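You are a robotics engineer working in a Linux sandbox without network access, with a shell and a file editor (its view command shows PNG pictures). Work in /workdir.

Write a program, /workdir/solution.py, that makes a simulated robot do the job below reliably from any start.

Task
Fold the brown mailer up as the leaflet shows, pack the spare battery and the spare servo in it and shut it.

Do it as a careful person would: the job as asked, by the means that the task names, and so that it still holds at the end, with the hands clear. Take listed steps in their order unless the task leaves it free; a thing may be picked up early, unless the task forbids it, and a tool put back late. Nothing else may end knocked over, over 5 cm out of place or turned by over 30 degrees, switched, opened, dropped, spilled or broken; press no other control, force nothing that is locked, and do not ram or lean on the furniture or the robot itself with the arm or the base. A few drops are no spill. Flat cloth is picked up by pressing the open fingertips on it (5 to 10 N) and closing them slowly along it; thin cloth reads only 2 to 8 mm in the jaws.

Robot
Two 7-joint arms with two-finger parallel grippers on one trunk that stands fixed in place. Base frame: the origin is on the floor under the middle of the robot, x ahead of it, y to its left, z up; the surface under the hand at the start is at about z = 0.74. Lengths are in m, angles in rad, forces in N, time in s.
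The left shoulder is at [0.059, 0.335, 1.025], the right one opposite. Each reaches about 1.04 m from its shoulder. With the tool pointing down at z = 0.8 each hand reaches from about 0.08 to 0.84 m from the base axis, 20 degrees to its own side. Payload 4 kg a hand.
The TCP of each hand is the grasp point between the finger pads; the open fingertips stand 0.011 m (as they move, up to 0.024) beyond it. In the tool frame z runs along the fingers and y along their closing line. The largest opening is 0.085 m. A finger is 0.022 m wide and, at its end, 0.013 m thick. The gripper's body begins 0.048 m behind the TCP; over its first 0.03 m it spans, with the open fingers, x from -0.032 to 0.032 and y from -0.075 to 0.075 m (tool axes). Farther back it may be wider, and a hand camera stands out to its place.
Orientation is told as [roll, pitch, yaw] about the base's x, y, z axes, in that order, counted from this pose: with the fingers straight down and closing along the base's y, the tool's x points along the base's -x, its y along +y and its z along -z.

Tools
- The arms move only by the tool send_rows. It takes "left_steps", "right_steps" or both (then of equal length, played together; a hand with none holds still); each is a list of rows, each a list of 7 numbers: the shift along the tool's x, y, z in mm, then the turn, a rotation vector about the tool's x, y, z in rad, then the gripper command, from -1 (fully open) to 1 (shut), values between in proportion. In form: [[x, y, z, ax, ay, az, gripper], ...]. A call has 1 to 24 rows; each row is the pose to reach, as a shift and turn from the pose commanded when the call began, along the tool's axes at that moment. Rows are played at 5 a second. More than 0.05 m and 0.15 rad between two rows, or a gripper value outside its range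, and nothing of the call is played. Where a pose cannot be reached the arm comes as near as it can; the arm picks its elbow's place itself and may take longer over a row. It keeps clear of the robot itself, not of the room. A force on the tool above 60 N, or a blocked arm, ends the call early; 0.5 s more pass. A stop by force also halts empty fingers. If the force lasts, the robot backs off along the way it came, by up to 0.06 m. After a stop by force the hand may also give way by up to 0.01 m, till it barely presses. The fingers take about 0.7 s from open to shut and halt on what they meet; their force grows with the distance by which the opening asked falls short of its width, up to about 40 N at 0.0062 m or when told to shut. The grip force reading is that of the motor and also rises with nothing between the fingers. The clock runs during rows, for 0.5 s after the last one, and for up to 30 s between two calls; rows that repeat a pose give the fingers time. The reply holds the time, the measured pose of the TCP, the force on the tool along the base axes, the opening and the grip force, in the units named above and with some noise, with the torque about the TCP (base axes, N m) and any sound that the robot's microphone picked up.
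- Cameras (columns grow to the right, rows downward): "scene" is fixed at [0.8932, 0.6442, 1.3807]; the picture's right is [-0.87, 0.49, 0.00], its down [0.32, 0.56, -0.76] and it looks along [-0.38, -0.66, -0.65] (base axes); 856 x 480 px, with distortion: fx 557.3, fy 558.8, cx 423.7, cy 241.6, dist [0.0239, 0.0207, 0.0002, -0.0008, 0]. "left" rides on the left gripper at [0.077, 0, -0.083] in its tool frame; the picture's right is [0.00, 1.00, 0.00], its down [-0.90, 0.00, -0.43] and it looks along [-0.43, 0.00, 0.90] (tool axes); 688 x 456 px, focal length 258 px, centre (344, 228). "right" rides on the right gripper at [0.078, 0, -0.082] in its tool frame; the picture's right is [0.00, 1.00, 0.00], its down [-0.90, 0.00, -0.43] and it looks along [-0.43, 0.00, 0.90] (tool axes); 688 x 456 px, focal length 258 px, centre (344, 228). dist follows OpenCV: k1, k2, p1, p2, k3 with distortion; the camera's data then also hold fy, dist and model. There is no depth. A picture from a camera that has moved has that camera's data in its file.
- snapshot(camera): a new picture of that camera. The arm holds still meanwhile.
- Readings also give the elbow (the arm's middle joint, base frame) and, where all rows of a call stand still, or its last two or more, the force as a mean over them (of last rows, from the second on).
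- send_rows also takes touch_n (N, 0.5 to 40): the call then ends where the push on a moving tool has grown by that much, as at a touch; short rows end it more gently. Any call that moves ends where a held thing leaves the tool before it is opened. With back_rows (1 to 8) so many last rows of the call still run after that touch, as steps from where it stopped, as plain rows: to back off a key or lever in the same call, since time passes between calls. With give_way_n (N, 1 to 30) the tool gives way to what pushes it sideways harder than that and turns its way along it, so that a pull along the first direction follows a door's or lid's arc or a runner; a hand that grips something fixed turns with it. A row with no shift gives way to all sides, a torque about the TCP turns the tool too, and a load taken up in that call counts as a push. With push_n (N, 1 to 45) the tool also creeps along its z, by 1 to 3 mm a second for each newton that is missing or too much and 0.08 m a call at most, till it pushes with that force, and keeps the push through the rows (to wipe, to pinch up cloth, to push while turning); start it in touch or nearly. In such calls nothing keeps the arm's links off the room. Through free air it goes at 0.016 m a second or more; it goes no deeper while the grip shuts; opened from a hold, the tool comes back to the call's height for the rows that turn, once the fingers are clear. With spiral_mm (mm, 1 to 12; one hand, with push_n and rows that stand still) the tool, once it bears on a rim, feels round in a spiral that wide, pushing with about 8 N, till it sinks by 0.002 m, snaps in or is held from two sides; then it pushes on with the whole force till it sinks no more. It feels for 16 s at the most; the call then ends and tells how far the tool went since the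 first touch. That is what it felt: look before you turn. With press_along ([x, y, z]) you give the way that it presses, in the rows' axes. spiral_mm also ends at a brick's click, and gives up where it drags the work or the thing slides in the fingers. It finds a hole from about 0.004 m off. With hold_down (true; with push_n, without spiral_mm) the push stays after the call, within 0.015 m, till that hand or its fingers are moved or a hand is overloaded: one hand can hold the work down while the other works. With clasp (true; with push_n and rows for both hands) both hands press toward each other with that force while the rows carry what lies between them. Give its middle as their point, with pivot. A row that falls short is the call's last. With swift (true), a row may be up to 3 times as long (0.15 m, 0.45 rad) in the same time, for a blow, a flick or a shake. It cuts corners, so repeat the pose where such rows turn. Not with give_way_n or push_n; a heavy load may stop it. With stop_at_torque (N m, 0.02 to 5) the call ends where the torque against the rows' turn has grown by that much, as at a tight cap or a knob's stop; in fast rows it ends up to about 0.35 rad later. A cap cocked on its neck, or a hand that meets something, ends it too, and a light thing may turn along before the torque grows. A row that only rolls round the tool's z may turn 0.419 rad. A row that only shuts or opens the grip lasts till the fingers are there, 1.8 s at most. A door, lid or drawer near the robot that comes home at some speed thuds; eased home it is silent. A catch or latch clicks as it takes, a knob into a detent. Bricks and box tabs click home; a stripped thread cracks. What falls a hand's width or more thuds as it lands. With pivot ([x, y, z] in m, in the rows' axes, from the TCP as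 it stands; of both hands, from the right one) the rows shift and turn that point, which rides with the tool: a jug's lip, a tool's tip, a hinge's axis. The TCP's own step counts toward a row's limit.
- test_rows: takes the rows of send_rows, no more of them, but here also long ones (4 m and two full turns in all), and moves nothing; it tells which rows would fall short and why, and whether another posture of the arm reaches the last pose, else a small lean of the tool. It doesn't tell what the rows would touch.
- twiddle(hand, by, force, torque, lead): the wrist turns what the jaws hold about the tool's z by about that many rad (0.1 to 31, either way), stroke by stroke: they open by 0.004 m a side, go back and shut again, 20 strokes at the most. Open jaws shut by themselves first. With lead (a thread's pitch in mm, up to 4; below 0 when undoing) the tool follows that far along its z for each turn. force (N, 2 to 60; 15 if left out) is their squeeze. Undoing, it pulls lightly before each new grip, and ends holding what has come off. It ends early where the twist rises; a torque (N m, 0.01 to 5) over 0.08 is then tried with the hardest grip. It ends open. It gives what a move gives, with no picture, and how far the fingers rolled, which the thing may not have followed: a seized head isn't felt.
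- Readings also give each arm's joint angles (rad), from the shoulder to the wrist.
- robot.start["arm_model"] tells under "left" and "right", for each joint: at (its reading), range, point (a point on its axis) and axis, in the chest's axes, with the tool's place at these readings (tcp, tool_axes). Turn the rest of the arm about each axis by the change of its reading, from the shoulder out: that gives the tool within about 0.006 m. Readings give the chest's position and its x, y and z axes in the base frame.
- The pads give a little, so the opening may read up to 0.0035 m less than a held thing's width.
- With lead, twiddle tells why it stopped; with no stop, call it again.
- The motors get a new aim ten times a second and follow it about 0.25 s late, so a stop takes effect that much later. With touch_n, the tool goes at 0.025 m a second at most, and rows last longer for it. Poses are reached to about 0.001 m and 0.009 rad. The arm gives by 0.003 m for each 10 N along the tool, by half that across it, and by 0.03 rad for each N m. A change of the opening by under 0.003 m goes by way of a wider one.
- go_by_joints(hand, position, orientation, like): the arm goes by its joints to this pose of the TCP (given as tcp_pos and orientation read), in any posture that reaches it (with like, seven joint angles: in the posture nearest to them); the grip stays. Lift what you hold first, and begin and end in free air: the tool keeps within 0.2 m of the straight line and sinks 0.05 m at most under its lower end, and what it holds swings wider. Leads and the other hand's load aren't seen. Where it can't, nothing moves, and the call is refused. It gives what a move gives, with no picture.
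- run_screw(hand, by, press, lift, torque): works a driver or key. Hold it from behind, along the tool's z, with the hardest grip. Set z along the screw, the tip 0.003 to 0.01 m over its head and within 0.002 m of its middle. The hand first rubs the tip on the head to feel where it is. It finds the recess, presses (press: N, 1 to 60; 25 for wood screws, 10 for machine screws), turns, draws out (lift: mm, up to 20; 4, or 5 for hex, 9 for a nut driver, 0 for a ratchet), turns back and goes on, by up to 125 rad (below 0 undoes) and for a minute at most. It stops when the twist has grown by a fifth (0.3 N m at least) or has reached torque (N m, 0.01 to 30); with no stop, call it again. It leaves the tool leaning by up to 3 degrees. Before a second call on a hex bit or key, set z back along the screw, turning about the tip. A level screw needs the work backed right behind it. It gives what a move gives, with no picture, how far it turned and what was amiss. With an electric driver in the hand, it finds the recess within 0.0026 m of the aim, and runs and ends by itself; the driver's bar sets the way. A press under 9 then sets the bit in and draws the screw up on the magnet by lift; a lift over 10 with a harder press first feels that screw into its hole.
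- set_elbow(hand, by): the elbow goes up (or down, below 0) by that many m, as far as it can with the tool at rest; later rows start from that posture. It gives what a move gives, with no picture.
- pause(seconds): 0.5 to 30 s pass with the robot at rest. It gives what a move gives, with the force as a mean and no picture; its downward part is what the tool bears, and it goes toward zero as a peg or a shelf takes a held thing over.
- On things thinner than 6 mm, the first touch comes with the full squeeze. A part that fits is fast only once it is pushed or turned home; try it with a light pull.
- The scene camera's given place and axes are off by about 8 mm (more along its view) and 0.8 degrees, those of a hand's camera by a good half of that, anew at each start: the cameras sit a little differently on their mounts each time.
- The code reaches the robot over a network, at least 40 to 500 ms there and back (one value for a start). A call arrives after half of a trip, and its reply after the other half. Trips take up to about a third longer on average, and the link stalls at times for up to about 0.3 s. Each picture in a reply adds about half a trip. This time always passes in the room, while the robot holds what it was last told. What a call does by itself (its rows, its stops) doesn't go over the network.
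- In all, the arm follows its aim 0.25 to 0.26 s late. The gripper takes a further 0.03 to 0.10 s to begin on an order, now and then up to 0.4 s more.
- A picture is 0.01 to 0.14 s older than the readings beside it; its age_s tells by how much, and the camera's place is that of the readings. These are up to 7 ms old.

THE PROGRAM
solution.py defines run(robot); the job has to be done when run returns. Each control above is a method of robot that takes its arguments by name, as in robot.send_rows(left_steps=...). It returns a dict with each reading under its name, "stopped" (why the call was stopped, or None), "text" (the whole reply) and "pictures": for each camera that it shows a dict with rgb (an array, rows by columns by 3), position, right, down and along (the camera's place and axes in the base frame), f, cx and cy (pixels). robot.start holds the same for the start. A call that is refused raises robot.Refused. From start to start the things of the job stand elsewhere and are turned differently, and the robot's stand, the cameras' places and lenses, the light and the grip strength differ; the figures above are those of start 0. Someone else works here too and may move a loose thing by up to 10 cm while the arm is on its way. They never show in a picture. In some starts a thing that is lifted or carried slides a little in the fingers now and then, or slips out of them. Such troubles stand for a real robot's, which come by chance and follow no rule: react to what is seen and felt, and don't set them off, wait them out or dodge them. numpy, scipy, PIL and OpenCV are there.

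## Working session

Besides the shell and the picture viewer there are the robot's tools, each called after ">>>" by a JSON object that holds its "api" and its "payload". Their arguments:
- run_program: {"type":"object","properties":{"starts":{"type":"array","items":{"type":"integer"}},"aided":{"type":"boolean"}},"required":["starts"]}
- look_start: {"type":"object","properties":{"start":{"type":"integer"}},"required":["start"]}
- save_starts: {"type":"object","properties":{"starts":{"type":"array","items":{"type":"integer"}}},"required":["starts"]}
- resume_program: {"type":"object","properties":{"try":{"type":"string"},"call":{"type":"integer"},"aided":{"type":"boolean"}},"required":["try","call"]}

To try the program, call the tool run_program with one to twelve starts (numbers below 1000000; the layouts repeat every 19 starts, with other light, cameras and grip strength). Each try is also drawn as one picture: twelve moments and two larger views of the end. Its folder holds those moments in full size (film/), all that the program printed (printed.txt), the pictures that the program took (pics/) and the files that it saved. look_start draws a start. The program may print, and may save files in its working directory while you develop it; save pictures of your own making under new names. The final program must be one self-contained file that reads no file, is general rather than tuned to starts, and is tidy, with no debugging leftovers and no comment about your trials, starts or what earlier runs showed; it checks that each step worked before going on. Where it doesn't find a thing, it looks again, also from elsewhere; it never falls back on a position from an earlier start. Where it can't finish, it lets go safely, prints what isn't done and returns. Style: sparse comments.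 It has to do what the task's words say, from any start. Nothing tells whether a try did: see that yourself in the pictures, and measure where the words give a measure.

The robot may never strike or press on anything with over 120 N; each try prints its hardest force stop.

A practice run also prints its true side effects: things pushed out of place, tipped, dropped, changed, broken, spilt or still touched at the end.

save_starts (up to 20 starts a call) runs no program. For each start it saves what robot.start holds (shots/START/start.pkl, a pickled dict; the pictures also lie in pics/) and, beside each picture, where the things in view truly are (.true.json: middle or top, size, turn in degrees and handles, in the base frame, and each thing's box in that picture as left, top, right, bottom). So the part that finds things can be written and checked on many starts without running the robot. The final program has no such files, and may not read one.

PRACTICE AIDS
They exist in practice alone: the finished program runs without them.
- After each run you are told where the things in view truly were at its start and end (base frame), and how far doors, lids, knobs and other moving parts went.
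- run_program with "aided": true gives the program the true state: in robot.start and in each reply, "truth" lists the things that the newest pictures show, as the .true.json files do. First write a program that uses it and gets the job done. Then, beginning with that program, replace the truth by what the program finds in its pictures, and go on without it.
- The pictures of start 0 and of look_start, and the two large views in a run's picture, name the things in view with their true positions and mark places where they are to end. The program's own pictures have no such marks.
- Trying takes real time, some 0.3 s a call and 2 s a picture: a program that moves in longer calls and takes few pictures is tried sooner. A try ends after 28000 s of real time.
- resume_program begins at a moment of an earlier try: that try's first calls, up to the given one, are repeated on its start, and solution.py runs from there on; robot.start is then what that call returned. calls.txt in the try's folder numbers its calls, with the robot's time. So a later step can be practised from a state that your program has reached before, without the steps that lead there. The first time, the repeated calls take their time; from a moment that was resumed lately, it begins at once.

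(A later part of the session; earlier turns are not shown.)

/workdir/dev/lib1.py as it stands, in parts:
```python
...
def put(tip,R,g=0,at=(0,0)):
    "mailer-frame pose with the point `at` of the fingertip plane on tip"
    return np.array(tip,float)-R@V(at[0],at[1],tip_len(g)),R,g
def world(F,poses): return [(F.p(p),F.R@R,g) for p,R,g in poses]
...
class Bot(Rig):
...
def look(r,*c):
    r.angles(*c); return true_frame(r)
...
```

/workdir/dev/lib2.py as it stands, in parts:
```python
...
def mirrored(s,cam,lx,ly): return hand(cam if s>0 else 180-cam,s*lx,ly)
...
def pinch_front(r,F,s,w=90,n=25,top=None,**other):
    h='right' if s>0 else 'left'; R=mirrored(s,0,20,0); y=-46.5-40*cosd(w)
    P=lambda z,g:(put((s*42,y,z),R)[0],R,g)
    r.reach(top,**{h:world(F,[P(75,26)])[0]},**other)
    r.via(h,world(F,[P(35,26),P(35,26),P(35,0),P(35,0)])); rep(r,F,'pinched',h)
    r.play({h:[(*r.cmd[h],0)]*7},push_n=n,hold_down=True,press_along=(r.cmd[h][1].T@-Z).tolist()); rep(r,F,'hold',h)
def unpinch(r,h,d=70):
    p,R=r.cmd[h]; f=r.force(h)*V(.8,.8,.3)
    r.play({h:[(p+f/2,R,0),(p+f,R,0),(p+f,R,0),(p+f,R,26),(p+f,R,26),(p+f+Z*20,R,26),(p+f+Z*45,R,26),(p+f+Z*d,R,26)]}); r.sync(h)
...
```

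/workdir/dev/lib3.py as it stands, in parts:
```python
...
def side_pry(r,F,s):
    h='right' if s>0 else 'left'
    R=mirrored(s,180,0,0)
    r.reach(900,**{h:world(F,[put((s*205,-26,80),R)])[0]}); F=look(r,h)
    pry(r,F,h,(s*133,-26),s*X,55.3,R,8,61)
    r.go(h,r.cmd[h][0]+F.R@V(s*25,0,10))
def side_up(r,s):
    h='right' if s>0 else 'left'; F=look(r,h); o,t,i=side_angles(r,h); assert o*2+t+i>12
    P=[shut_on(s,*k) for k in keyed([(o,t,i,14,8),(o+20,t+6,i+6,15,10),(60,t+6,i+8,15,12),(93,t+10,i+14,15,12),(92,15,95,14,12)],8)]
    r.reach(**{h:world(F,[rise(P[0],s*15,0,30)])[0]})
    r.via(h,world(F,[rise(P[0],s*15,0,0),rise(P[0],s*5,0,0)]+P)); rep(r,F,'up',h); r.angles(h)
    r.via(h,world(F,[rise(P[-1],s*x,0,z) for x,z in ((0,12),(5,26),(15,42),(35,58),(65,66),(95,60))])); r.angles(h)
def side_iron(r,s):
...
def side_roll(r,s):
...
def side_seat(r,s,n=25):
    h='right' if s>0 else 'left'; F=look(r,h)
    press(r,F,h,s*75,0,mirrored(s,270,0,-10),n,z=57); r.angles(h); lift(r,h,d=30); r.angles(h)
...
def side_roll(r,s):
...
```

```bash
cd /workdir; cat dev/e4.py | head -40; cat dev/lib1.py dev/lib2.py
```

```text
def tip(r,F,h): return F.inv(r.pos(h)+r.ori(h)[:,2]*tip_len(r.gap[h]))
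def rep(r,F,tag,h):
    print(tag,'tip',tip(r,F,h),'err',F.R.T@(r.pos(h)-r.cmd[h][0]),'f',F.R.T@r.force(h),'g%.0f'%(r.last[h+'_finger_gap']*1000),(r.last['stopped'] or '')[:17],notes(r) or '')
def hold(r,F,h,x,y,R,n=30,g=0,along=(0,0,-1)):
    r.via(h,[tcp(F,(x,y,low(R,g)+7),R,g)])
    r.go(h,r.cmd[h][0]-V(0,0,10),step=1.5,touch_n=2)
    r.play({h:[(*r.cmd[h],g)]*7},push_n=n,hold_down=True,press_along=(r.cmd[h][1].T@F.R@unit(along)).tolist()); rep(r,F,'hold',h)
def up(r,h,d=80): r.sync(h); r.via(h,[(r.cmd[h][0]+V(0,0,8),),(r.cmd[h][0]+V(0,0,d),)])
cosd=lambda a:np.cos(np.radians(a)); sind=lambda a:np.sin(np.radians(a))
X,Y,Z=np.eye(3)
def put(tip,R,g=0,at=(0,0)):
    "mailer-frame pose with the point `at` of the fingertip plane on tip"
    return np.array(tip,float)-R@V(at[0],at[1],tip_len(g)),R,g
def world(F,poses): return [(F.p(p),F.R@R,g) for p,R,g in poses]
def rise(pose,*d): return (pose[0]+V(*d),*pose[1:])
def heading(R):
    "camera heading and lean rotation of a hand orientation"
    lean=Rot.align_vectors([-R[:,2]],[V(0,0,1)])[0]; x=lean.inv().apply(R[:,0])
    return np.degrees(np.arctan2(x[1],x[0])),lean.as_rotvec()
TIP=np.array([(a*x,b*y,z) for x,y,z in ((11,6.5,0),(7.5,13,-6)) for a in (1,-1) for b in (1,-1)])
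def bulge(R,d): return float((TIP@R.T@d).max())
def against(hinge,out,up,a,L,s,R):
    "shut fingers on the outer side of a flap at angle a, their end s from its free edge"
    u=out*cosd(a)+up*sind(a); n=out*sind(a)-up*cosd(a); edge=hinge+L*u+1.5*n
    k=np.cross(out,up); z=unit(R[:,2]-k*(R[:,2]@k)); m=np.cross(k,z)
    if z@n>0: return put(edge+s*z+m*bulge(R,-m),R)
    return put(edge-s*u+n*bulge(R,-n),R)
class Bot(Rig):
    def q(s,h): return np.array(s.last[h+'_joint angles'])
    def glide(s,h,p,R,g,top=None,spin=0):
        p0,R0=s.cmd[h]; g0=s.gap[h]
        a0,l0=heading(R0); a1,l1=heading(R); da=(a1-a0+180)%360-180+360*spin
        top=max(p0[2],p[2]) if top is None else max(top,p0[2],p[2])
        A=V(*p0[:2],top); B=V(*p[:2],top)
        n=int(max(1,np.ceil(np.linalg.norm(B-A)/45),np.ceil(np.hypot(np.radians(da),np.linalg.norm(l1-l0))/.135)))
        out=[(p0+(A-p0)*k,R0,g0) for k in np.linspace(0,1,int(np.ceil((top-p0[2])/45))+1)[1:]]
        out+=[(A+(B-A)*k,Rot.from_rotvec(l0+(l1-l0)*k).as_matrix()@hand(a0+da*k),g0+(g-g0)*k) for k in np.linspace(0,1,n+1)[1:]]
        return out+[(B+(p-B)*k,R,g) for k in np.linspace(0,1,int(np.ceil((top-p[2])/35))+1)[1:]]
    def route(s,h,P,top=None):
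        side=1 if h=='left' else -1; sh=V(59,335*side,0)
        def j7(p,R):
            w=p-R[:,2]*311-sh; return (np.degrees(np.arctan2(w[1],w[0]))-heading(R)[0])*side
        now=np.degrees(s.q(h)[6]); a=j7(*s.cmd[h]); a+=360*round((now-a)/360); b=(j7(*P[:2])+180)%360-180
        a0,a1=heading(s.cmd[h][1])[0],heading(P[1])[0]; da=(a1-a0+180)%360-180
        spin=int(round((-(b-a)*side-da)/360))
        return s.glide(h,*P,top,spin),b
    def reach(s,top=None,**goal):
        R={h:s.route(h,P,top) for h,P in goal.items()}
        s.play({h:v[0] for h,v in R.items()})
        for h in goal: print('  reach',h,np.degrees(s.q(h)).round(),'j7 guess %.0f'%R[h][1])
def press(r,F,h,x,y,R,n=35,g=0,z=3,along=(0,0,-1),top=None,bias=None,**other):
    P=put((x,y,low(R,g)+z+2),R,g)
    r.reach(top,**{h:world(F,[rise(P,0,0,12)])[0]},**other); r.via(h,world(F,[rise(P,0,0,3),P]))
    r.play({h:[(*r.cmd[h],g)]*8},push_n=n,hold_down=True,press_along=(r.cmd[h][1].T@F.R@unit(along)).tolist()); rep(r,F,'hold',h)
    if bias is not None:
        d=(F.R@V(*bias,0)+r.force(h)*V(1,1,0))*.8; p,Q=r.cmd[h]
        r.play({h:[(p+d/2,Q,g)]+[(p+d,Q,g)]*3},push_n=n,hold_down=True,press_along=(Q.T@-Z).tolist()); rep(r,F,'bias',h)
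def look(r,*c):
    r.angles(*c); return true_frame(r)
def lift(r,*hs,d=60):
    P={}
    for h in hs:
        p,R=r.cmd[h]; p=p+r.force(h)*V(.8,.8,0)*(np.linalg.norm(r.force(h))>3); g=r.gap[h]
        P[h]=[(p+Z*z,R,g) for z in [3,9,16,*np.linspace(16,d+12,int(d//40)+2)[1:]]]
    r.play(P)
    for h in hs: r.sync(h)
def pry(r,F,h,hinge,out,L,R,ov,amax=55,top=None):
    hinge=V(*hinge,0); e=11
    at=lambda a,rad,z: put(hinge+rad*(out*cosd(a)+Z*sind(a))+out*e+Z*z,R)
    r.reach(top,**{h:world(F,[at(0,L+5,14)])[0]})
    r.via(h,world(F,[at(0,L+5,4),at(0,L+5,.5),at(0,L+2,0),at(0,L,-1),at(0,L-3,-2),at(0,L-ov*.7,-3),at(0,L-ov,-3.5),at(0,L-ov,-3.5)])); rep(r,F,'push',h)
    r.via(h,world(F,[at(a,L-ov,-3.5+min(a,30)/10) for a in [2,4,6,*np.arange(9,amax+1,4),amax,amax]])); rep(r,F,'lifted',h)
    r.via(h,world(F,[at(amax,L-ov/2,0),at(amax,L+2,0),at(amax-5,L+10,0)]))
def herd(r,F,G,at=(117,68),top=900):
    "two fingers clasp opposite edges and carry the flat blank from F to G"
    turn=(G.yaw-F.yaw+180)%360-180; M=Frame(*(F.o+G.o)[:2]/2,F.yaw+turn/2)
    def pose(h,play,z):
        s=1 if h=='left' else -1; d=M.p(-s*at[0],at[1],0)-V(59,335*s,0)
        cam=180*round((np.degrees(np.arctan2(d[1],d[0]))-M.yaw)/180)
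        return put((-s*(at[0]+11+play),at[1],z),hand(cam))
    H=('left','right')
    r.reach(top,**{h:world(F,[pose(h,7,15)])[0] for h in H})
    n=int(max(np.linalg.norm(G.o-F.o)/8,abs(turn)/3))+2; ks=(1-np.cos(np.linspace(0,np.pi,n+1)[1:]))/2
    Fs=[Frame(*(F.o+(G.o-F.o)*k)[:2],F.yaw+turn*k) for k in ks]
    r.play({h:world(F,[pose(h,7,4),pose(h,7,.3),pose(h,3,.3),pose(h,0,.3),pose(h,-2,.3),pose(h,-2,.3)])+[world(K,[pose(h,-2,.3)])[0] for K in Fs]+world(G,[pose(h,-2,.3)]) for h in H})
    for h in H: rep(r,G,'herd',h)
    r.play({h:world(G,[pose(h,0,.3),pose(h,4,1),pose(h,6,10),pose(h,6,50),pose(h,6,90)]) for h in H})
def back_pose(R,a,lid,tk,s,x=0):
    u=lambda b:Y*cosd(b)+Z*sind(b)
    return against(V(x,46.5,1.5)+53.1*u(a)+89.5*u(a+lid),Y,Z,a+lid+tk,47,s,R)
def back_path(T,amax,x=0):
    "finger under the tuck, sliding down the lid onto the back wall as the flap comes up"
    u=lambda b:Y*cosd(b)+Z*sind(b); out=[]
    for a in [0,1.5,3,*np.arange(6,amax,4.),amax,amax]:
        lid=np.interp(a,[0,6,30,60,105],[0,6,14,16,9]); tk=T+np.interp(a,[0,5,55,65],[0,5,5,0])
        d=np.interp(a,[0,20,40,56,72,92,108,116],[175.6,165.6,165.6,146,115,90,58,42])
        R=hand(-90,0,np.interp(a,[0,10,50,110,140],[15,15,33,33,15]))
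        A=V(x,46.5,1.5); B=A+53.1*u(a); C=B+89.5*u(a+lid)
        if d>142.6: P=against(C,Y,Z,a+lid+tk,47,189.6-d,R)
        elif d>53.1: P=against(B,Y,Z,a+lid,89.5,142.6-d,R)
        else: P=against(A,Y,Z,a,53.1,53.1-d,R)
        out.append((P,dict(back=a,lid=lid,tuck=tk)))
    return out
def mirrored(s,cam,lx,ly): return hand(cam if s>0 else 180-cam,s*lx,ly)
STUB=np.vstack([TIP,TIP-V(0,0,12)])
def on_face(hinge,out,up,a,rad,R):
    n=out*sind(a)-up*cosd(a)
    return put(hinge+rad*(out*cosd(a)+up*sind(a))+n*(1.5-(STUB@R.T@n).min()),R)
EAR={1:([0,40,80,120,160],[178,145,105,90,90],[47,45,35,30,28],[-3,-14,-24,-25,-25]),-1:([0,60,160],[270,270,270],[20,20,12],[-5,-8,-6])}
def ear_pose(s,e,w,a,h=25,rad=28,K=None):
    hv=e*Y*cosd(w)+Z*sind(w); nv=-e*Y*sind(w)+Z*cosd(w); K=K or EAR[e]
    return on_face(V(s*75,e*46.5,1.5)+h*hv,s*X,nv,a,rad,mirrored(s,*[np.interp(a,K[0],v) for v in K[1:]]))
def side_state(s,o,t,i):
    "hinge points and directions of a side flap"
    u=lambda b:s*X*cosd(b)+Z*sind(b)
    A=V(s*78.3,0,1.5); B=A+53*u(o); C=B+6.9*u(o+t); return A,B,C
def roll_pose(s,o,t,i,rad,R,g,y=0):
    "the inner finger of the open hand on the inner wall, rad from its crease"
    C=side_state(s,o,t,i)[2]+Y*y; a=o+t+i; u=s*X*cosd(a)+Z*sind(a); n=s*X*sind(a)-Z*cosd(a)
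    k=-np.sign(R[0,1])*s
    pts=np.array([(x*w,k*(g/2+b),z) for w,b,z in ((11,0,0),(11,6.5,0),(7.5,13,-6),(7.5,13,-20),(11,0,-20)) for x in (1,-1)])
    at=V(0,k*(g/2+3),0); d=((pts-at)@R.T@n).min()
    return put(C+rad*u+n*(1.5-d),R,g,at[:2])
def pinch_front(r,F,s,w=90,n=25,top=None,**other):
    h='right' if s>0 else 'left'; R=mirrored(s,0,20,0); y=-46.5-40*cosd(w)
    P=lambda z,g:(put((s*42,y,z),R)[0],R,g)
    r.reach(top,**{h:world(F,[P(75,26)])[0]},**other)
    r.via(h,world(F,[P(35,26),P(35,26),P(35,0),P(35,0)])); rep(r,F,'pinched',h)
    r.play({h:[(*r.cmd[h],0)]*7},push_n=n,hold_down=True,press_along=(r.cmd[h][1].T@-Z).tolist()); rep(r,F,'hold',h)
def unpinch(r,h,d=70):
    p,R=r.cmd[h]; f=r.force(h)*V(.8,.8,.3)
    r.play({h:[(p+f/2,R,0),(p+f,R,0),(p+f,R,0),(p+f,R,26),(p+f,R,26),(p+f+Z*20,R,26),(p+f+Z*45,R,26),(p+f+Z*d,R,26)]}); r.sync(h)
def fold_ear(r,F,s,e,w,a0,amax=160,top=None):
    h='right' if s>0 else 'left'
    P=lambda a:ear_pose(s,e,w+np.interp(a,[0,20,70,120],[0,4,4,0 if e<0 else -8]),a)
    S=rise(P(a0),0,e*8,0)
    r.reach(top,**{h:world(F,[rise(S,s*45,0,45)])[0]})
    r.via(h,world(F,[rise(S,s*25,0,5),S]+[P(a) for a in [*np.arange(a0,amax,12),amax,amax]])); rep(r,F,'ear',h); r.angles(h)
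    r.via(h,world(F,[P(a) for a in np.arange(amax,70,-10)]+[rise(P(75),s*10,0,0),rise(P(75),s*45,0,40)])); r.angles(h)
```

```bash
cd /workdir; cat dev/lib3.py dev/e16.py; cat dev/e13.py dev/e14.py dev/e15.py
```

```text
FINGER=np.array([(x*w,b,z) for w,b,z in ((11,-3,0),(11,3.5,0),(7.5,10,-6)) for x in (1,-1)])
def finger_on(hinge,out,a,L,s,R,g,k):
    "finger k of the open hand on the outer side of a flap at angle a, its end s from the free edge"
    u=out*cosd(a)+Z*sind(a); n=out*sind(a)-Z*cosd(a); edge=hinge+L*u+1.5*n; pts=(FINGER*V(1,k,1))@R.T
    ax=np.cross(out,Z); z=unit(R[:,2]-ax*(R[:,2]@ax)); m=np.cross(ax,z); at=(0,k*(g/2+3))
    if z@n>0 and a<180: return put(edge+s*z-m*(pts@m).min(),R,g,at)
    return put(edge-s*u-n*(pts@n).min(),R,g,at)
def keyed(K,step):
    "rows between keyframes, the first three numbers being crease angles"
    K=np.array(K,float); out=[K[0]]
    for a,b in zip(K,K[1:]):
        n=int(max(1,np.ceil(np.abs(b-a)[:3].sum()/step))); out+=[a+(b-a)*k/n for k in range(1,n+1)]
    return out
def shut_on(s,o,t,i,e,lean): return against(side_state(s,o,t,i)[2],s*X,Z,o+t+i,50.8,e,mirrored(s,270,lean,-10))
def open_on(s,o,t,i,e,lean,g):
    R=mirrored(s,270,lean,-10)
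    return finger_on(side_state(s,o,t,i)[2],s*X,o+t+i,50.8,e,R,4*round(g/4),-np.sign(R[0,1])*s)
def side_angles(r,h): return [r.T[h+n]['now'] for n in (' outer wall',' wall top',' inner wall')]
def side_pry(r,F,s):
    h='right' if s>0 else 'left'
    R=mirrored(s,180,0,0)
    r.reach(900,**{h:world(F,[put((s*205,-26,80),R)])[0]}); F=look(r,h)
    pry(r,F,h,(s*133,-26),s*X,55.3,R,8,61)
    r.go(h,r.cmd[h][0]+F.R@V(s*25,0,10))
def side_up(r,s):
    h='right' if s>0 else 'left'; F=look(r,h); o,t,i=side_angles(r,h); assert o*2+t+i>12
    P=[shut_on(s,*k) for k in keyed([(o,t,i,14,8),(o+20,t+6,i+6,15,10),(60,t+6,i+8,15,12),(93,t+10,i+14,15,12),(92,15,95,14,12)],8)]
    r.reach(**{h:world(F,[rise(P[0],s*15,0,30)])[0]})
    r.via(h,world(F,[rise(P[0],s*15,0,0),rise(P[0],s*5,0,0)]+P)); rep(r,F,'up',h); r.angles(h)
    r.via(h,world(F,[rise(P[-1],s*x,0,z) for x,z in ((0,12),(5,26),(15,42),(35,58),(65,66),(95,60))])); r.angles(h)
def side_iron(r,s):
    h='right' if s>0 else 'left'; F=look(r,h); o,t,i=side_angles(r,h)
    P=[shut_on(s,*k) for k in keyed([(o,t,i,46,15),(90,t+5,i+5,47,10)],8)]
    Q=[put((s*x,0,z),mirrored(s,270,a,-10)) for x,z,a in ((80,62,6),(77,60,4),(74,58,2),(72,55,0),(71,52,0),(72,50,0))]
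    r.reach(**{h:world(F,[rise(P[0],s*15,0,0)])[0]})
    r.via(h,world(F,P)); rep(r,F,'iron',h); r.angles(h)
    for k in (0,2,4): r.via(h,world(F,Q[k:k+2])); rep(r,F,'iron',h); r.angles(h)
    r.robot.pause(seconds=5)
    r.via(h,world(F,[rise(Q[-1],s*x,0,z) for x,z in ((0,8),(4,16),(12,28),(20,45),(20,60))])); r.angles(h)
def side_roll(r,s):
    h='right' if s>0 else 'left'; F=look(r,h); o,t,i=side_angles(r,h)
    K=[(o,t,i,25,15,48),(92,t+12,i+12,23,15,48),(92,82,35,22,13,42),(91,89,50,21,8,32),(91,90,72,19,3,20),(90,90,90,15,0,8)]
    P=[open_on(s,*K[0])]
    r.reach(**{h:world(F,[rise(P[0],s*10,0,10)])[0]})
    for k in range(5):
        P=[open_on(s,*k) for k in keyed(K[k:k+2],7)]
        r.via(h,world(F,P)); rep(r,F,'roll',h); r.angles(h)
    r.via(h,world(F,[(*P[-1][:2],0)]*2)); rep(r,F,'shut',h); r.angles(h)
    r.via(h,world(F,[(*P[-1][:2],30)]*2+[(*rise(P[-1],0,0,70)[:2],30)])); r.angles(h)
def side_seat(r,s,n=25):
    h='right' if s>0 else 'left'; F=look(r,h)
    press(r,F,h,s*75,0,mirrored(s,270,0,-10),n,z=57); r.angles(h); lift(r,h,d=30); r.angles(h)
def side_lock(r,s):
    h='right' if s>0 else 'left'; F=look(r,h); o,t,i=side_angles(r,h)
    P=[shut_on(s,*k) for k in keyed([(o,t,i,46,15),(90,t+5,i+5,47,10)],8)]
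    Q=lambda x,z,a=0,g=0:(put((s*x,0,z),mirrored(s,270,a,-10))[0],mirrored(s,270,a,-10),g)
    r.reach(**{h:world(F,[rise(P[0],s*15,0,0)])[0]})
    r.via(h,world(F,P+[Q(*k) for k in ((80,62,6),(77,60,4),(74,58,2),(72,55),(71,52),(72,50),(75,50))])); rep(r,F,'iron',h); r.angles(h)
    r.robot.pause(seconds=5)
    for K in ([(75,52,0,0),(74,52,0,26)],[(70,48,0,26),(68,45,0,26)],[(70,41,0,20),(72,37,0,16)],[(74,33,0,12),(75,28,0,8)],[(75,24,0,8),(75,20,0,8)],[(75,20,0,0)]):
        r.via(h,world(F,[Q(*k) for k in K])); rep(r,F,'roll',h); r.angles(h)
    r.via(h,world(F,[Q(75,22,0,30),Q(75,22,0,30),Q(75,85,0,30)])); r.angles(h)
def straddle(s,o,rad,lean,g):
    "the outer pad's end on the outer wall, rad from its foot"
    R=mirrored(s,270,lean,-10); k=np.sign(R[0,1])*s; g=4*round(g/4)
    return put(V(s*78.3,0,1.5)+rad*(s*X*cosd(o)+Z*sind(o))+1.5*(s*X*sind(o)-Z*cosd(o)),R,g,(0,k*g/2))
def side_roll(r,s):
    h='right' if s>0 else 'left'; F=look(r,h); o,t,i=side_angles(r,h)
    K=[(o-4,44,32,44),(70,44,27,44),(91,45,18,40),(91,37,10,38),(91,31,4,32),(91,26,0,20),(91,25,0,14),(91,25,0,8),(91,19,0,8),(91,13,0,8),(91,8,0,8)]
    P=[straddle(s,*K[0])]
    r.via(h,world(F,[rise(P[0],s*10,0,55),rise(P[0],s*5,0,25),rise(P[0],s*3,0,10)]))
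    for a,b in ((0,2),(2,4),(4,5),(5,7),(7,8),(8,9),(9,10)):
        P=[straddle(s,*k) for k in keyed(K[a:b+1],7)]
        r.via(h,world(F,P)); rep(r,F,'roll',h); r.angles(h)
    r.via(h,world(F,[(*rise(P[-1],0,0,8)[:2],8),(*rise(P[-1],0,0,8)[:2],30),(*rise(P[-1],0,0,8)[:2],30),(*rise(P[-1],0,0,80)[:2],30)])); r.angles(h)
def run(robot):
    r=Bot(robot)
    side_roll(r,-1); side_seat(r,-1)
def front(r,F):
    R=hand(90)
    press(r,F,'left',-28,28,hand(135,-20,26),35,bias=(0,-5),right=world(F,[put((-28,-125,60),R)])[0]); F=look(r,'right')
    pry(r,F,'right',(-28,-46.5),-Y,52,R,9)
    r.go('right',r.cmd['right'][0]+F.R@V(0,-15,10)); F=look(r,'right')
    a0=r.T['front wall']['now']; assert a0>10
    P=lambda a: against(V(36,-46.5,1.5),-Y,Z,a,52,np.interp(a,[0,45,70],[10,12,15]),R)
    r.via('right',world(F,[rise(P(a0),0,-22,10),rise(P(a0),0,-20,0),rise(P(a0),0,-8,0)]+[P(a) for a in [*np.arange(a0,150,10),150,150]])); rep(r,F,'fold','right'); r.angles('right')
    r.robot.pause(seconds=8)
    r.via('right',world(F,[P(a) for a in [*np.arange(140,100,-12),*np.arange(100,64,-6)]])); r.angles('right')
    lift(r,'left','right',d=70)
def back(r,F):
    R=hand(-90)
    r.reach(900,left=world(F,[put((-60,260,160),R)])[0])
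    press(r,F,'right',25,155,hand(-62,15,-30),30,top=900,bias=(0,4),left=world(F,[put((-30,260,120),R)])[0]); F=look(r,'left')
    pry(r,F,'left',(-15,189.1),Y,47,R,9,48)
    r.go('left',r.cmd['left'][0]+F.R@V(0,20,30)); F=look(r,'left','right')
    T=r.T['tuck flap']['now']; assert T>10
    lift(r,'right',d=100)
    P=[p for p,_ in back_path(T,140)]
    press(r,F,'right',160,0,hand(90,28,0),30,top=850,left=world(F,[rise(P[0],0,12,40)])[0]); F=look(r,'left')
    r.via('left',world(F,[rise(P[0],0,12,1),rise(P[0],0,4,1)])); rep(r,F,'start','left')
    for k in range(0,len(P),10):
        r.via('left',world(F,P[k:k+10])); rep(r,F,'fold','left'); r.angles('left')
    r.robot.pause(seconds=6)
    r.via('left',world(F,P[::-1][:23])); r.angles('left')
    r.go('left',r.cmd['left'][0]+F.R@V(0,20,40)); r.angles('left','scene')
    lift(r,'right',d=50)
    r.reach(1000,left=world(F,[put((-210,0,120),hand(180))])[0])
def ears(r,s):
    F=look(r,'left','right'); h='right' if s>0 else 'left'; nm=h+' %s ear'
    pinch_front(r,F,-s,r.T['front wall']['now'],top=900,**{h:world(F,[put((s*150,-80,110),mirrored(s,270,20,-5))])[0]}); F=look(r,h)
    fold_ear(r,F,s,-1,90,min(0,r.T[nm%'front']['now']))
    F=look(r,h); fold_ear(r,F,s,1,r.T['back wall']['now'],0)
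    r.angles('scene')
def run(robot):
    r=Bot(robot); F=true_frame(r)
    herd(r,F,Frame(315,30,-90)); F=look(r,'left','right')
    front(r,F); F=look(r,'left','right')
    back(r,F); F=look(r,'left','right','scene')
    herd(r,F,Frame(460,20,-90),(189,24),860)
    ears(r,1); unpinch(r,'left')
    ears(r,-1)
def run(robot):
    r=Bot(robot); F=look(r,'left','right')
    a0=r.T['tuck flap']['now']; R=hand(-90,-5,0)
    P=lambda a: against(V(-15,189.1,1.5),Y,Z,a,47,np.interp(a,[15,45,70],[10,12,15]),R)
    r.via('left',world(F,[rise(P(a0),0,14,10),rise(P(a0),0,12,0),rise(P(a0),0,5,0)]+[P(a) for a in [*np.arange(a0,105,9),105,105]])); rep(r,F,'fold','left'); r.angles('left')
    r.via('left',world(F,[P(a) for a in np.arange(95,44,-10)]+[rise(P(45),0,10,10),rise(P(45),0,10,60)])); r.angles('left')
    lift(r,'right',d=100)
    R=hand(0)
    G=lambda y,z,g,R=R:(put((-10,y,z),R)[0],R,g)
    press(r,F,'right',160,0,hand(90,28,0),30,top=880,left=world(F,[G(200,70,56)])[0]); F=look(r,'left')
    r.via('left',world(F,[G(200,22,56),G(195,22,42),G(191,22,28),G(189.1,22,14),G(189.1,22,0),G(189.1,22,0),G(189.1,22,0)])); rep(r,F,'pinch','left'); r.angles('left')
    def A(a):
        R=hand(0,0,-np.interp(a,[60,135],[0,15])); rad=142.6+np.interp(a,[0,30],[0,2])
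        return put(V(-10,46.5+rad*cosd(a),1.5+rad*sind(a))-R[:,2]*20.5,R)
    for lo,hi in ((4,30),(30,70),(70,110),(110,137)):
        r.via('left',world(F,[A(a) for a in [*np.arange(lo,hi,7),hi]])); rep(r,F,'arc','left'); r.angles('left','scene')
    r.robot.pause(seconds=6)
    r.via('left',world(F,[A(a) for a in [*np.arange(130,80,-8),80]])); rep(r,F,'arc','left'); r.angles('left','scene')
    r.via('left',world(F,[(*A(80)[:2],g) for g in (20,40,60,60)]+[(*rise(A(80),0,0,50)[:2],60)])); r.angles('left','scene')
    lift(r,'right',d=50); r.angles('right','scene')
def ears(r,s):
    F=look(r,'left','right'); h='right' if s>0 else 'left'; nm=h+' %s ear'
    pinch_front(r,F,-s,r.T['front wall']['now'],top=900,**{h:world(F,[put((s*150,-80,110),mirrored(s,270,20,-5))])[0]}); F=look(r,h)
    fold_ear(r,F,s,-1,90,min(0,r.T[nm%'front']['now']))
    F=look(r,h); fold_ear(r,F,s,1,r.T['back wall']['now'],0)
    r.angles('scene')
def run(robot):
    r=Bot(robot); F=look(r,'left','right','scene')
    r.reach(1000,left=world(F,[put((-210,0,120),hand(180))])[0]); F=look(r,'left','right','scene')
    herd(r,F,Frame(460,20,-90),(189,24),860)
    ears(r,1); unpinch(r,'left')
    ears(r,-1)
```

```bash
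cd /workdir; ls runs | tail -8; ls runs/039_start18 runs/039_start18/film; tail -5 runs/039_start18/calls.txt; cat dev/model.py dev/sim.py; cat dev/log.sh; ls tmp
```

```text
032_start18
033_start18
034_start18
035_start18
036_start18
037_start18
038_start18
039_start18
runs/039_start18:
calls.txt
film
film.png
log.txt
pics
printed.txt
replies.txt
solution.py

runs/039_start18/film:
00_265s.png
01_265s.png
02_265s.png
03_280s.png
04_280s.png
05_280s.png
06_280s.png
07_280s.png
08_280s.png
09_288s.png
10_288s.png
11_288s.png
173 284.2 s send_rows
174 286.3 s send_rows
175 286.4 s snapshot
176 287.8 s send_rows
177 287.9 s snapshot
def arc(cx,cy,r,a0,a1,n=4): return [(cx+r*np.cos(a),cy+r*np.sin(a)) for a in np.radians(np.linspace(a0,a1,n))]
def both(half): return half+[(-x,y) for x,y in half[::-1]]
def build_panels():
    "name: (parent, hinge point, hinge axis, outline) in the flat blank, mm"
    P={'floor':(None,None,None,both([(78.3,-46.5),(78.3,46.5)])),
       'front':('floor',(0,-46.5),(-1,0),both(arc(0,-98.5,10,90,0)+[(75,-98.5),(75,-46.5)])),
       'back':('floor',(0,46.5),(1,0),both([(75,46.5),(75,99.6)])),
       'lid':('back',(0,99.6),(1,0),both([(67.3,99.6),(67.3,189.1)])),
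       'tuck':('lid',(0,189.1),(1,0),both([(62,189.1)]+arc(40,213.5,22,0,90,5)))}
    ear=[(75,49),(113,49),(117,53),(117,81.5),(92,96.5),(75,97.5)]
    side={'ear_f':('front',75,[(x,-y) for x,y in ear]),'ear_b':('back',75,ear),
          'outer':('floor',78.3,[(78.3,-48),(131.3,-48),(131.3,48),(78.3,48)]),
          'top':('outer',131.3,[(131.3,-44),(138.2,-44),(138.2,44),(131.3,44)]),
          'inner':('top',138.2,[(138.2,-44),(189,-41),(189,-9),(191.5,-8),(191.5,8),(189,9),(189,41),(138.2,44)]),
          'wing':('lid',67.3,[(67.3,102),(76,104),(85,109),(94,117),(102,127),(111.3,143),(111.3,167),(67.3,182)])}
    for s,t in ((1,'_r'),(-1,'_l')):
        for n,(par,x,poly) in side.items():
            P[n+t]=(par+t if par in side else par,(s*x,0),(0,-s),[(s*a,b) for a,b in poly])
    return P
PANELS=build_panels()
def fold(ang):
    "name -> (R,t): flat point (x,y,z) to folded place"
    T={}
    for n,(par,pt,ax,_) in PANELS.items():
        if par is None: T[n]=(np.eye(3),np.zeros(3)); continue
        R=rot((*ax,0),ang.get(n,0.)); c=V(*pt,1.5); Rp,tp=T[par]
        T[n]=(Rp@R,Rp@(c-R@c)+tp)
    return T
def hand_boxes(g):
    t=tip_len(g); B=[]
    for s in (1,-1):
        for nm,x,y0,y1,z0,z1 in (('pad',11,g/2,g/2+6.5,t-37.5,t),('back',7.5,g/2+6.5,g/2+13,t-39,t-6),('knuckle',13.5,g/2+1,g/2+31 if g<60 else g/2+25,t-58,t-39),
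                              ('inknuckle',19.5,max(2,g/2-12),g/2+16,-60,t-45),('link',19.5,45,75,-98,-36)):
            B.append((nm,V(-x,min(s*y0,s*y1),z0),V(x,max(s*y0,s*y1),z1)))
    B+=[('body',V(-32,-42,-100),V(32,42,-48)),('base',V(-36,-36,-160),V(36,36,-100)),('wrist',V(-42,-42,-330),V(42,42,-160)),
        ('cam',V(62,-15,-120),V(101,15,-82)),('bracket',V(36,-12,-128),V(65,12,-102)),('vision',V(36,-46,-195),V(88,46,-150))]
    return B
import sys,os,pickle,cv2,functools,builtins
import numpy as np
exec(open('/workdir/dev/lib0.py').read()); exec(open('/workdir/dev/model.py').read()); exec(open('/workdir/dev/e4.py').read())
print=builtins.print
@functools.lru_cache(None)
def hand_pts(g):
    pts=[];names=[]
    for nm,lo,hi in hand_boxes(g):
        ax=[np.linspace(lo[i],hi[i],max(2,int((hi[i]-lo[i])/(4 if nm in('pad','back','knuckle') else 9))+1)) for i in range(3)]
        G=np.stack(np.meshgrid(*ax),-1).reshape(-1,3); G=G[((G==lo)|(G==hi)).any(1)]
        pts.append(G); names+=[nm]*len(G)
    return np.vstack(pts),np.array(names)
def poly_dist(P,poly):
    A=np.array(poly); B=np.roll(A,-1,0); d=B-A; w=P[:,None]-A
    t=np.clip((w*d).sum(-1)/np.maximum((d*d).sum(-1),1e-9),0,1); D=np.linalg.norm(w-t[...,None]*d,axis=-1).min(1)
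    c=((A[:,1]>P[:,None,1])!=(B[:,1]>P[:,None,1]))&(P[:,None,0]<A[:,0]+w[...,1]*d[:,0]/np.where(d[:,1]==0,1e-9,d[:,1]))
    return np.where(c.sum(1)%2,0,D)
def clear(pose,ang,touch=(),limit=40):
    "pose in mailer frame; worst (dist, hand part, panel), pads may meet the panels in touch"
    p,R,g=pose; H,N=hand_pts(round(g)); W=H@R.T+p; out=[]
    fing=np.isin(N,('pad','back'))
    m=~fing; i=W[m,2].argmin(); out.append((W[m,2][i]-3,N[m][i],'table'))
    for n,(Rn,tn) in fold(ang).items():
        L=(W-tn)@Rn; poly=np.array(PANELS[n][3]); m=(abs(L[:,2]-1.5)<limit)&(L[:,:2]>poly.min(0)-limit).all(1)&(L[:,:2]<poly.max(0)+limit).all(1)
        if n in touch or abs(Rn[2,2])>.999 and tn[2]<1: m&=~fing
        if not m.any(): continue
        D=np.hypot(poly_dist(L[m,:2],poly),L[m,2]-1.5)-1.5; i=D.argmin(); out.append((D[i],N[m][i],n))
    return min(out)
def between(a,b):
    H,N=hand_pts(round(a[2])); L=(H@a[1].T+a[0]-b[0])@b[1]; out=[]
    for nm,lo,hi in hand_boxes(b[2]):
        D=np.linalg.norm(np.maximum(0,np.maximum(lo-L,L-hi)),axis=1); i=D.argmin(); out.append((D[i],N[i],nm))
    return min(out)
F0=Frame(0,0,0,0)
def fmt(c): return '%.0f %s/%s'%c
def draw(ang,poses,az=-60,el=30,size=480,scale=1.2,centre=(0,0,70)):
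    d=V(cosd(az)*cosd(el),sind(az)*cosd(el),sind(el)); r=unit(np.cross([0,0,1.],d)); u=np.cross(d,r)
    zb=np.full((size,size),-1e9); im=np.full((size,size,3),235,'u1'); Y,X=np.mgrid[:size,:size]
    def face(P,col):
        Q=np.c_[(P-centre)@r*scale+size/2,size/2-(P-centre)@u*scale,(P-centre)@d]
        n=np.cross(Q-Q.mean(0),np.roll(Q,-1,0)-Q.mean(0)).sum(0)
        if abs(n[2])<1e-6: return
        m=np.zeros((size,size),'u1'); q=np.round(Q[:,:2]).astype('i4'); cv2.fillPoly(m,[q],1); cv2.polylines(m,[q],True,2)
        z=np.clip(Q[0,2]-(n[0]*(X-Q[0,0])+n[1]*(Y-Q[0,1]))/n[2],Q[:,2].min(),Q[:,2].max()); k=(m>0)&(z>zb-.5)
        nn=unit(np.cross(P-P.mean(0),np.roll(P,-1,0)-P.mean(0)).sum(0)); zb[k]=z[k]; im[k]=np.array(col)*(.6+.4*abs(nn@unit((.3,-.5,.8)))); im[k&(m==2)]=30
    for n,(R,t) in fold(ang).items(): face(np.array([(*q,1.5) for q in PANELS[n][3]])@R.T+t,(100,170,225))
    for (p,R,g),col in zip(poses,((220,140,120),(120,200,120))):
        for nm,lo,hi in hand_boxes(g):
            for a in range(3):
                b,c=(a+1)%3,(a+2)%3
                for e in (lo,hi):
                    P=np.zeros((4,3)); P[:,a]=e[a]; P[:,b]=[lo[b],hi[b],hi[b],lo[b]]; P[:,c]=[lo[c],lo[c],hi[c],hi[c]]; face(P@R.T+p,col)
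    return im
START=pickle.load(open('/workdir/shots/16/start.pkl','rb')); KIN={h:Kin(START,h) for h in ('left','right')}
#!/bin/bash
d=$(ls -d /workdir/runs/* | tail -${1:-1} | head -1); echo $d; cat $d/log.txt
a.png
all0.png
all1.png
g.py
geo.py
o1
o2
rect.py
t.py
top.py
```

View /workdir/start0/pics/000_scene.png

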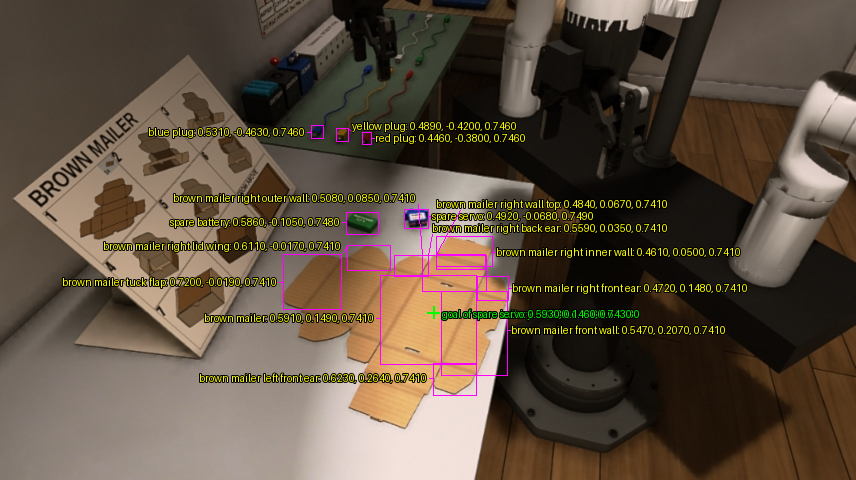

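View /workdir/runs/039_start18/film.png

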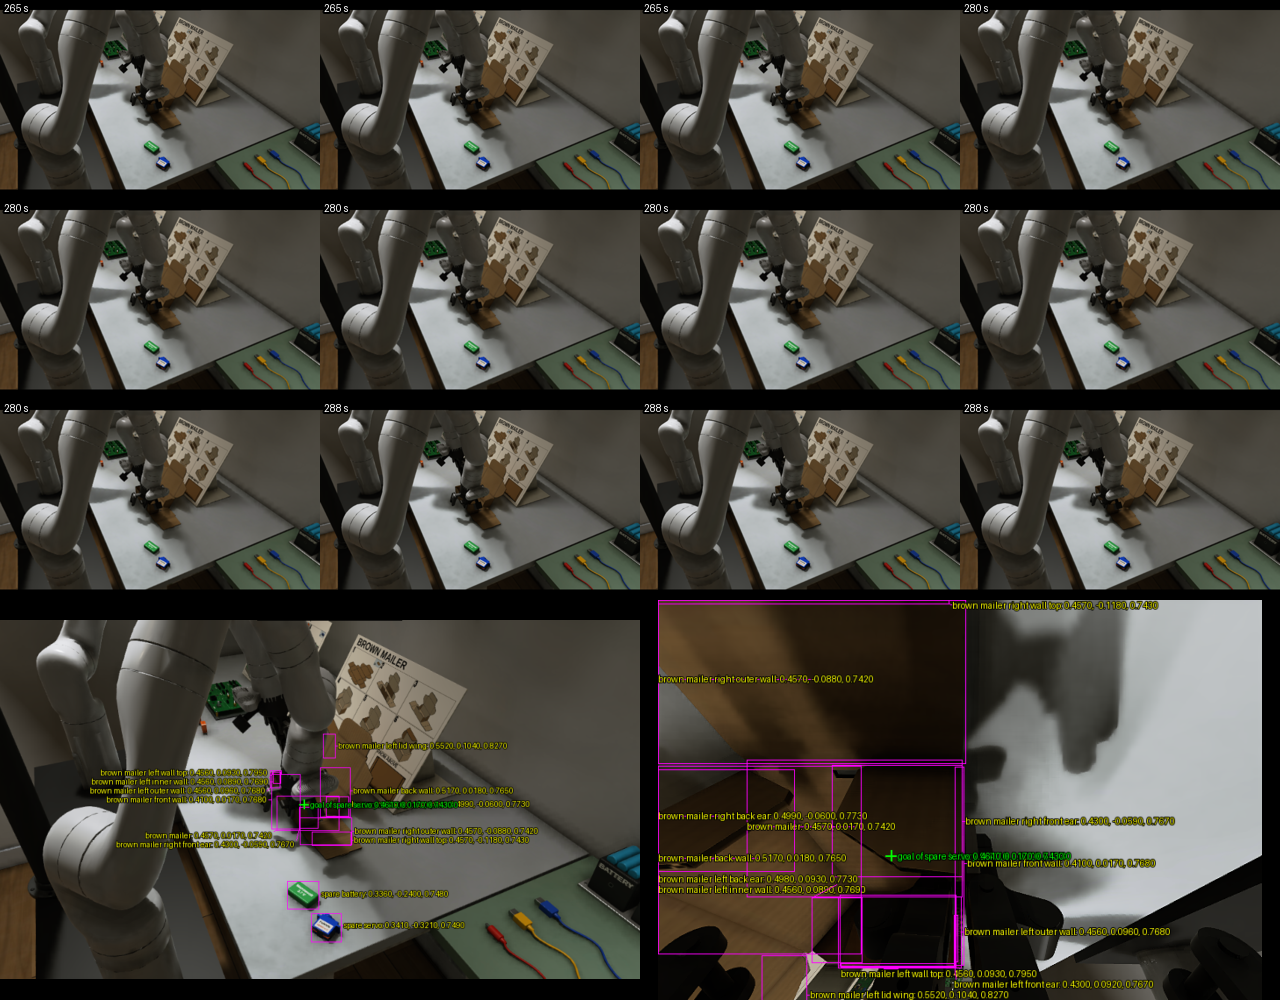

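```bash
cd /workdir; cat runs/039_start18/log.txt; cat runs/039_start18/printed.txt | head -60; ls runs/039_start18/pics | tail
```

```text
  t=266 [0.457, 0.017, 0.742] -90.0 0 BW=60 FW=90 LBE=84 LFE=86 LIW=48 LOW=51 LWT=48 RBE=82 RFE=86 ROW=1
roll tip [-61.   -0.8  51. ] err [-0.9 -0.3 -1.6] f [-2.4 -0.5 -0.8] g38  
  t=272 [0.457, 0.017, 0.742] -90.0 0 BW=60 FW=90 LBE=90 LFE=90 LIW=49 LOW=90 LWT=49 RBE=82 RFE=86 ROW=1
roll tip [-64.3  -0.2  34.1] err [-1.  -0.1  0.4] f [-2.8 -1.8  3.9] g30  
  t=274 [0.457, 0.017, 0.741] -90.0 0 BW=60 FW=90 LBE=90 LFE=90 LIW=68 LOW=90 LWT=70 RBE=82 RFE=86 ROW=1
roll tip [-70.9   0.1  28. ] err [-1.5  0.1  0.4] f [-1.9 -0.5  3.2] g17  
  t=275 [0.457, 0.017, 0.741] -90.0 0 BW=60 FW=90 LBE=90 LFE=90 LIW=84 LOW=90 LWT=80 RBE=82 RFE=86 ROW=1
roll tip [-73.6   0.1  27.7] err [1.7 0.1 1.2] f [0.6 0.7 3.5] g13  
  t=276 [0.457, 0.017, 0.741] -90.0 0 BW=60 FW=90 LBE=89 LFE=89 LIW=102 LOW=90 LWT=72 RBE=82 RFE=86 ROW=1
roll tip [-75.    0.9  22.5] err [0.5 0.7 1.9] f [-1.1  0.   6.6] g10  ['heard: click']
  t=278 [0.457, 0.017, 0.741] -90.0 0 BW=60 FW=90 LBE=90 LFE=90 LIW=99 LOW=90 LWT=81 RBE=82 RFE=86 ROW=1
roll tip [-75.1   1.   16.4] err [0.5 0.8 1.8] f [-2.  -0.3  6.5] g10  
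  t=279 [0.457, 0.017, 0.741] -90.0 0 BW=60 FW=90 LBE=90 LFE=90 LIW=98 LOW=90 LWT=83 RBE=82 RFE=86 ROW=1
roll tip [-75.1   1.   12.6] err [0.6 0.8 3. ] f [-1.1  0.5  6.7] g10  
  t=280 [0.457, 0.017, 0.741] -90.0 0 BW=60 FW=90 LBE=89 LFE=89 LIW=97 LOW=90 LWT=84 RBE=82 RFE=86 ROW=1
  t=282 [0.457, 0.017, 0.742] -90.0 0 BW=60 FW=90 LBE=89 LFE=89 LIW=96 LOW=90 LWT=83 RBE=82 RFE=86 ROW=1
  t=282 [0.457, 0.017, 0.742] -90.0 0 BW=60 FW=90 LBE=89 LFE=89 LIW=96 LOW=90 LWT=83 RBE=82 RFE=86 ROW=1
  reach left [ 28.  32. -10. 110.  21.  33. 126.] j7 guess 144
hold tip [-73.6   0.2  57.2] err [0. 0. 0.] f [-3.5 -4.8 25.1] g0  
  t=286 [0.457, 0.017, 0.741] -90.0 0 BW=60 FW=90 LBE=90 LFE=90 LIW=92 LOW=90 LWT=87 RBE=82 RFE=86 ROW=1
  t=288 [0.457, 0.017, 0.742] -90.0 0 BW=60 FW=90 LBE=89 LFE=89 LIW=92 LOW=89 LWT=87 RBE=82 RFE=86 ROW=1
209_left.json
209_left.png
211_left.json
211_left.png
212_left.json
212_left.png
216_left.json
216_left.png
218_left.json
218_left.png
```

```bash
cd /workdir; cat > dev/e17.py <<'E'
def run(robot):
    r=Bot(robot); r.gap['right']=0
    unpinch(r,'right'); F=look(r,'left','right')
    pinch_front(r,F,-1,90,top=900,right=world(F,[put((205,-26,110),mirrored(1,180,0,0))])[0])
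    side_pry(r,F,1); side_up(r,1); side_iron(r,1); side_roll(r,1); side_seat(r,1)
    unpinch(r,'left'); F=look(r,'left','right','scene')
E
cat dev/lib0.py dev/e4.py dev/lib1.py dev/lib2.py dev/lib3.py dev/e17.py > solution.py
```

```text
(no output)
```

>>> {"api": "resume_program", "payload": {"try": "039_start18", "call": 176, "aided": true}}

```text
start 18: the program ran to its end; ended at 370 s after 64 calls; force stops 0; side effects: none; picture: runs/040_start18/film.png
truly, at the start (base frame, m): brown mailer middle [0.322, -0.01, 0.741], turned -124.0 degrees; spare battery middle [0.336, -0.24, 0.748], turned -69.0 degrees; brown mailer inside top [0.325, -0.012, 0.743], turned -124.0 degrees; spare servo middle [0.341, -0.321, 0.749], turned -61.0 degrees; brown mailer left outer wall middle [0.38, 0.077, 0.741], turned to -0.0 degrees (shut 90.0, open 0.0); brown mailer left back ear middle [0.434, 0.029, 0.741], turned to 0.0 degrees (shut 90.0, open 0.0); brown mailer back wall middle [0.383, -0.051, 0.741], turned to -0.0 degrees (shut 90.0, open 0.0); brown mailer left wall top middle [0.397, 0.102, 0.741], turned to -0.0 degrees (shut 90.0, open 0.0); brown mailer left front ear middle [0.315, 0.108, 0.741], turned to -0.0 degrees (shut 90.0, open 0.0); brown mailer left inner wall middle [0.413, 0.126, 0.741], turned to -0.0 degrees (shut 90.0, open 0.0); brown mailer front wall middle [0.262, 0.03, 0.741], turned to 0.0 degrees (shut 90.0, open 0.0); brown mailer left lid wing middle [0.49, -0.019, 0.741], turned to 0.0 degrees (shut 90.0, open 0.0); brown mailer lid middle [0.442, -0.091, 0.741], turned to -0.0 degrees (shut 90.0, open 0.0); brown mailer right back ear middle [0.329, -0.129, 0.741], turned to 0.0 degrees (shut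 90.0, open 0.0); brown mailer right outer wall middle [0.264, -0.097, 0.741], turned to -0.0 degrees (shut 90.0, open 0.0); brown mailer right front ear middle [0.21, -0.049, 0.741], turned to -0.0 degrees (shut 90.0, open 0.0)
truly, at the end (base frame, m): brown mailer middle [0.457, 0.022, 0.741], turned -89.0 degrees; spare battery middle [0.336, -0.24, 0.748], turned -69.0 degrees; brown mailer inside top [0.461, 0.022, 0.743], turned -89.0 degrees; spare servo middle [0.341, -0.321, 0.749], turned -61.0 degrees; brown mailer right wall top middle [0.459, -0.053, 0.795], turned to 87.8 degrees (shut 90.0, open 0.0); brown mailer left wall top middle [0.456, 0.097, 0.795], turned to 87.2 degrees (shut 90.0, open 0.0); brown mailer right inner wall middle [0.458, -0.049, 0.769], turned to 91.4 degrees (shut 90.0, open 0.0); brown mailer right outer wall middle [0.459, -0.056, 0.768], turned to 89.4 degrees (shut 90.0, open 0.0); brown mailer right front ear middle [0.432, -0.053, 0.767], turned to 89.4 degrees (shut 90.0, open 0.0); brown mailer right back ear middle [0.5, -0.052, 0.773], turned to 89.1 degrees (shut 90.0, open 0.0); brown mailer left front ear middle [0.43, 0.097, 0.767], turned to 89.4 degrees (shut 90.0, open 0.0); brown mailer front wall middle [0.411, 0.022, 0.768], turned to 89.6 degrees (shut 90.0, open 0.0); brown mailer left inner wall middle [0.457, 0.094, 0.769], turned to 92.0 degrees (shut 90.0, open 0.0); brown mailer left outer wall middle [0.456, 0.101, 0.768], turned to 89.4 degrees (shut 90.0, open 0.0); brown mailer right lid wing middle [0.554, -0.062, 0.827], turned to 0.4 degrees (shut 90.0, open 0.0); brown mailer left back ear middle [0.498, 0.098, 0.773], turned to 89.4 degrees (shut 90.0, open 0.0)
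truly, parts that move: brown mailer left outer wall turns from 90 (shut) to 0 (open) degrees: -0 at the start, -0 to 90.5 on the way, 89.4 at the end; brown mailer left back ear turns from 90 (shut) to 0 (open) degrees: 0 at the start, 0 to 90.2 on the way, 89.4 at the end; brown mailer back wall turns from 90 (shut) to 0 (open) degrees: -0 at the start, -0 to 59.9 on the way, 59.9 at the end; brown mailer left wall top turns from 90 (shut) to 0 (open) degrees: -0 at the start, -0 to 87.5 on the way, 87.2 at the end; brown mailer left front ear turns from 90 (shut) to 0 (open) degrees: -0 at the start, -0 to 90.1 on the way, 89.4 at the end; brown mailer left inner wall turns from 90 (shut) to 0 (open) degrees: -0 at the start, -0 to 101.5 on the way, 92 at the end; brown mailer front wall turns from 90 (shut) to 0 (open) degrees: 0 at the start, 0 to 90.7 on the way, 89.6 at the end; brown mailer left lid wing turns from 90 (shut) to 0 (open) degrees: 0 at the start, 0 to 0.1 on the way, 0.1 at the end
```

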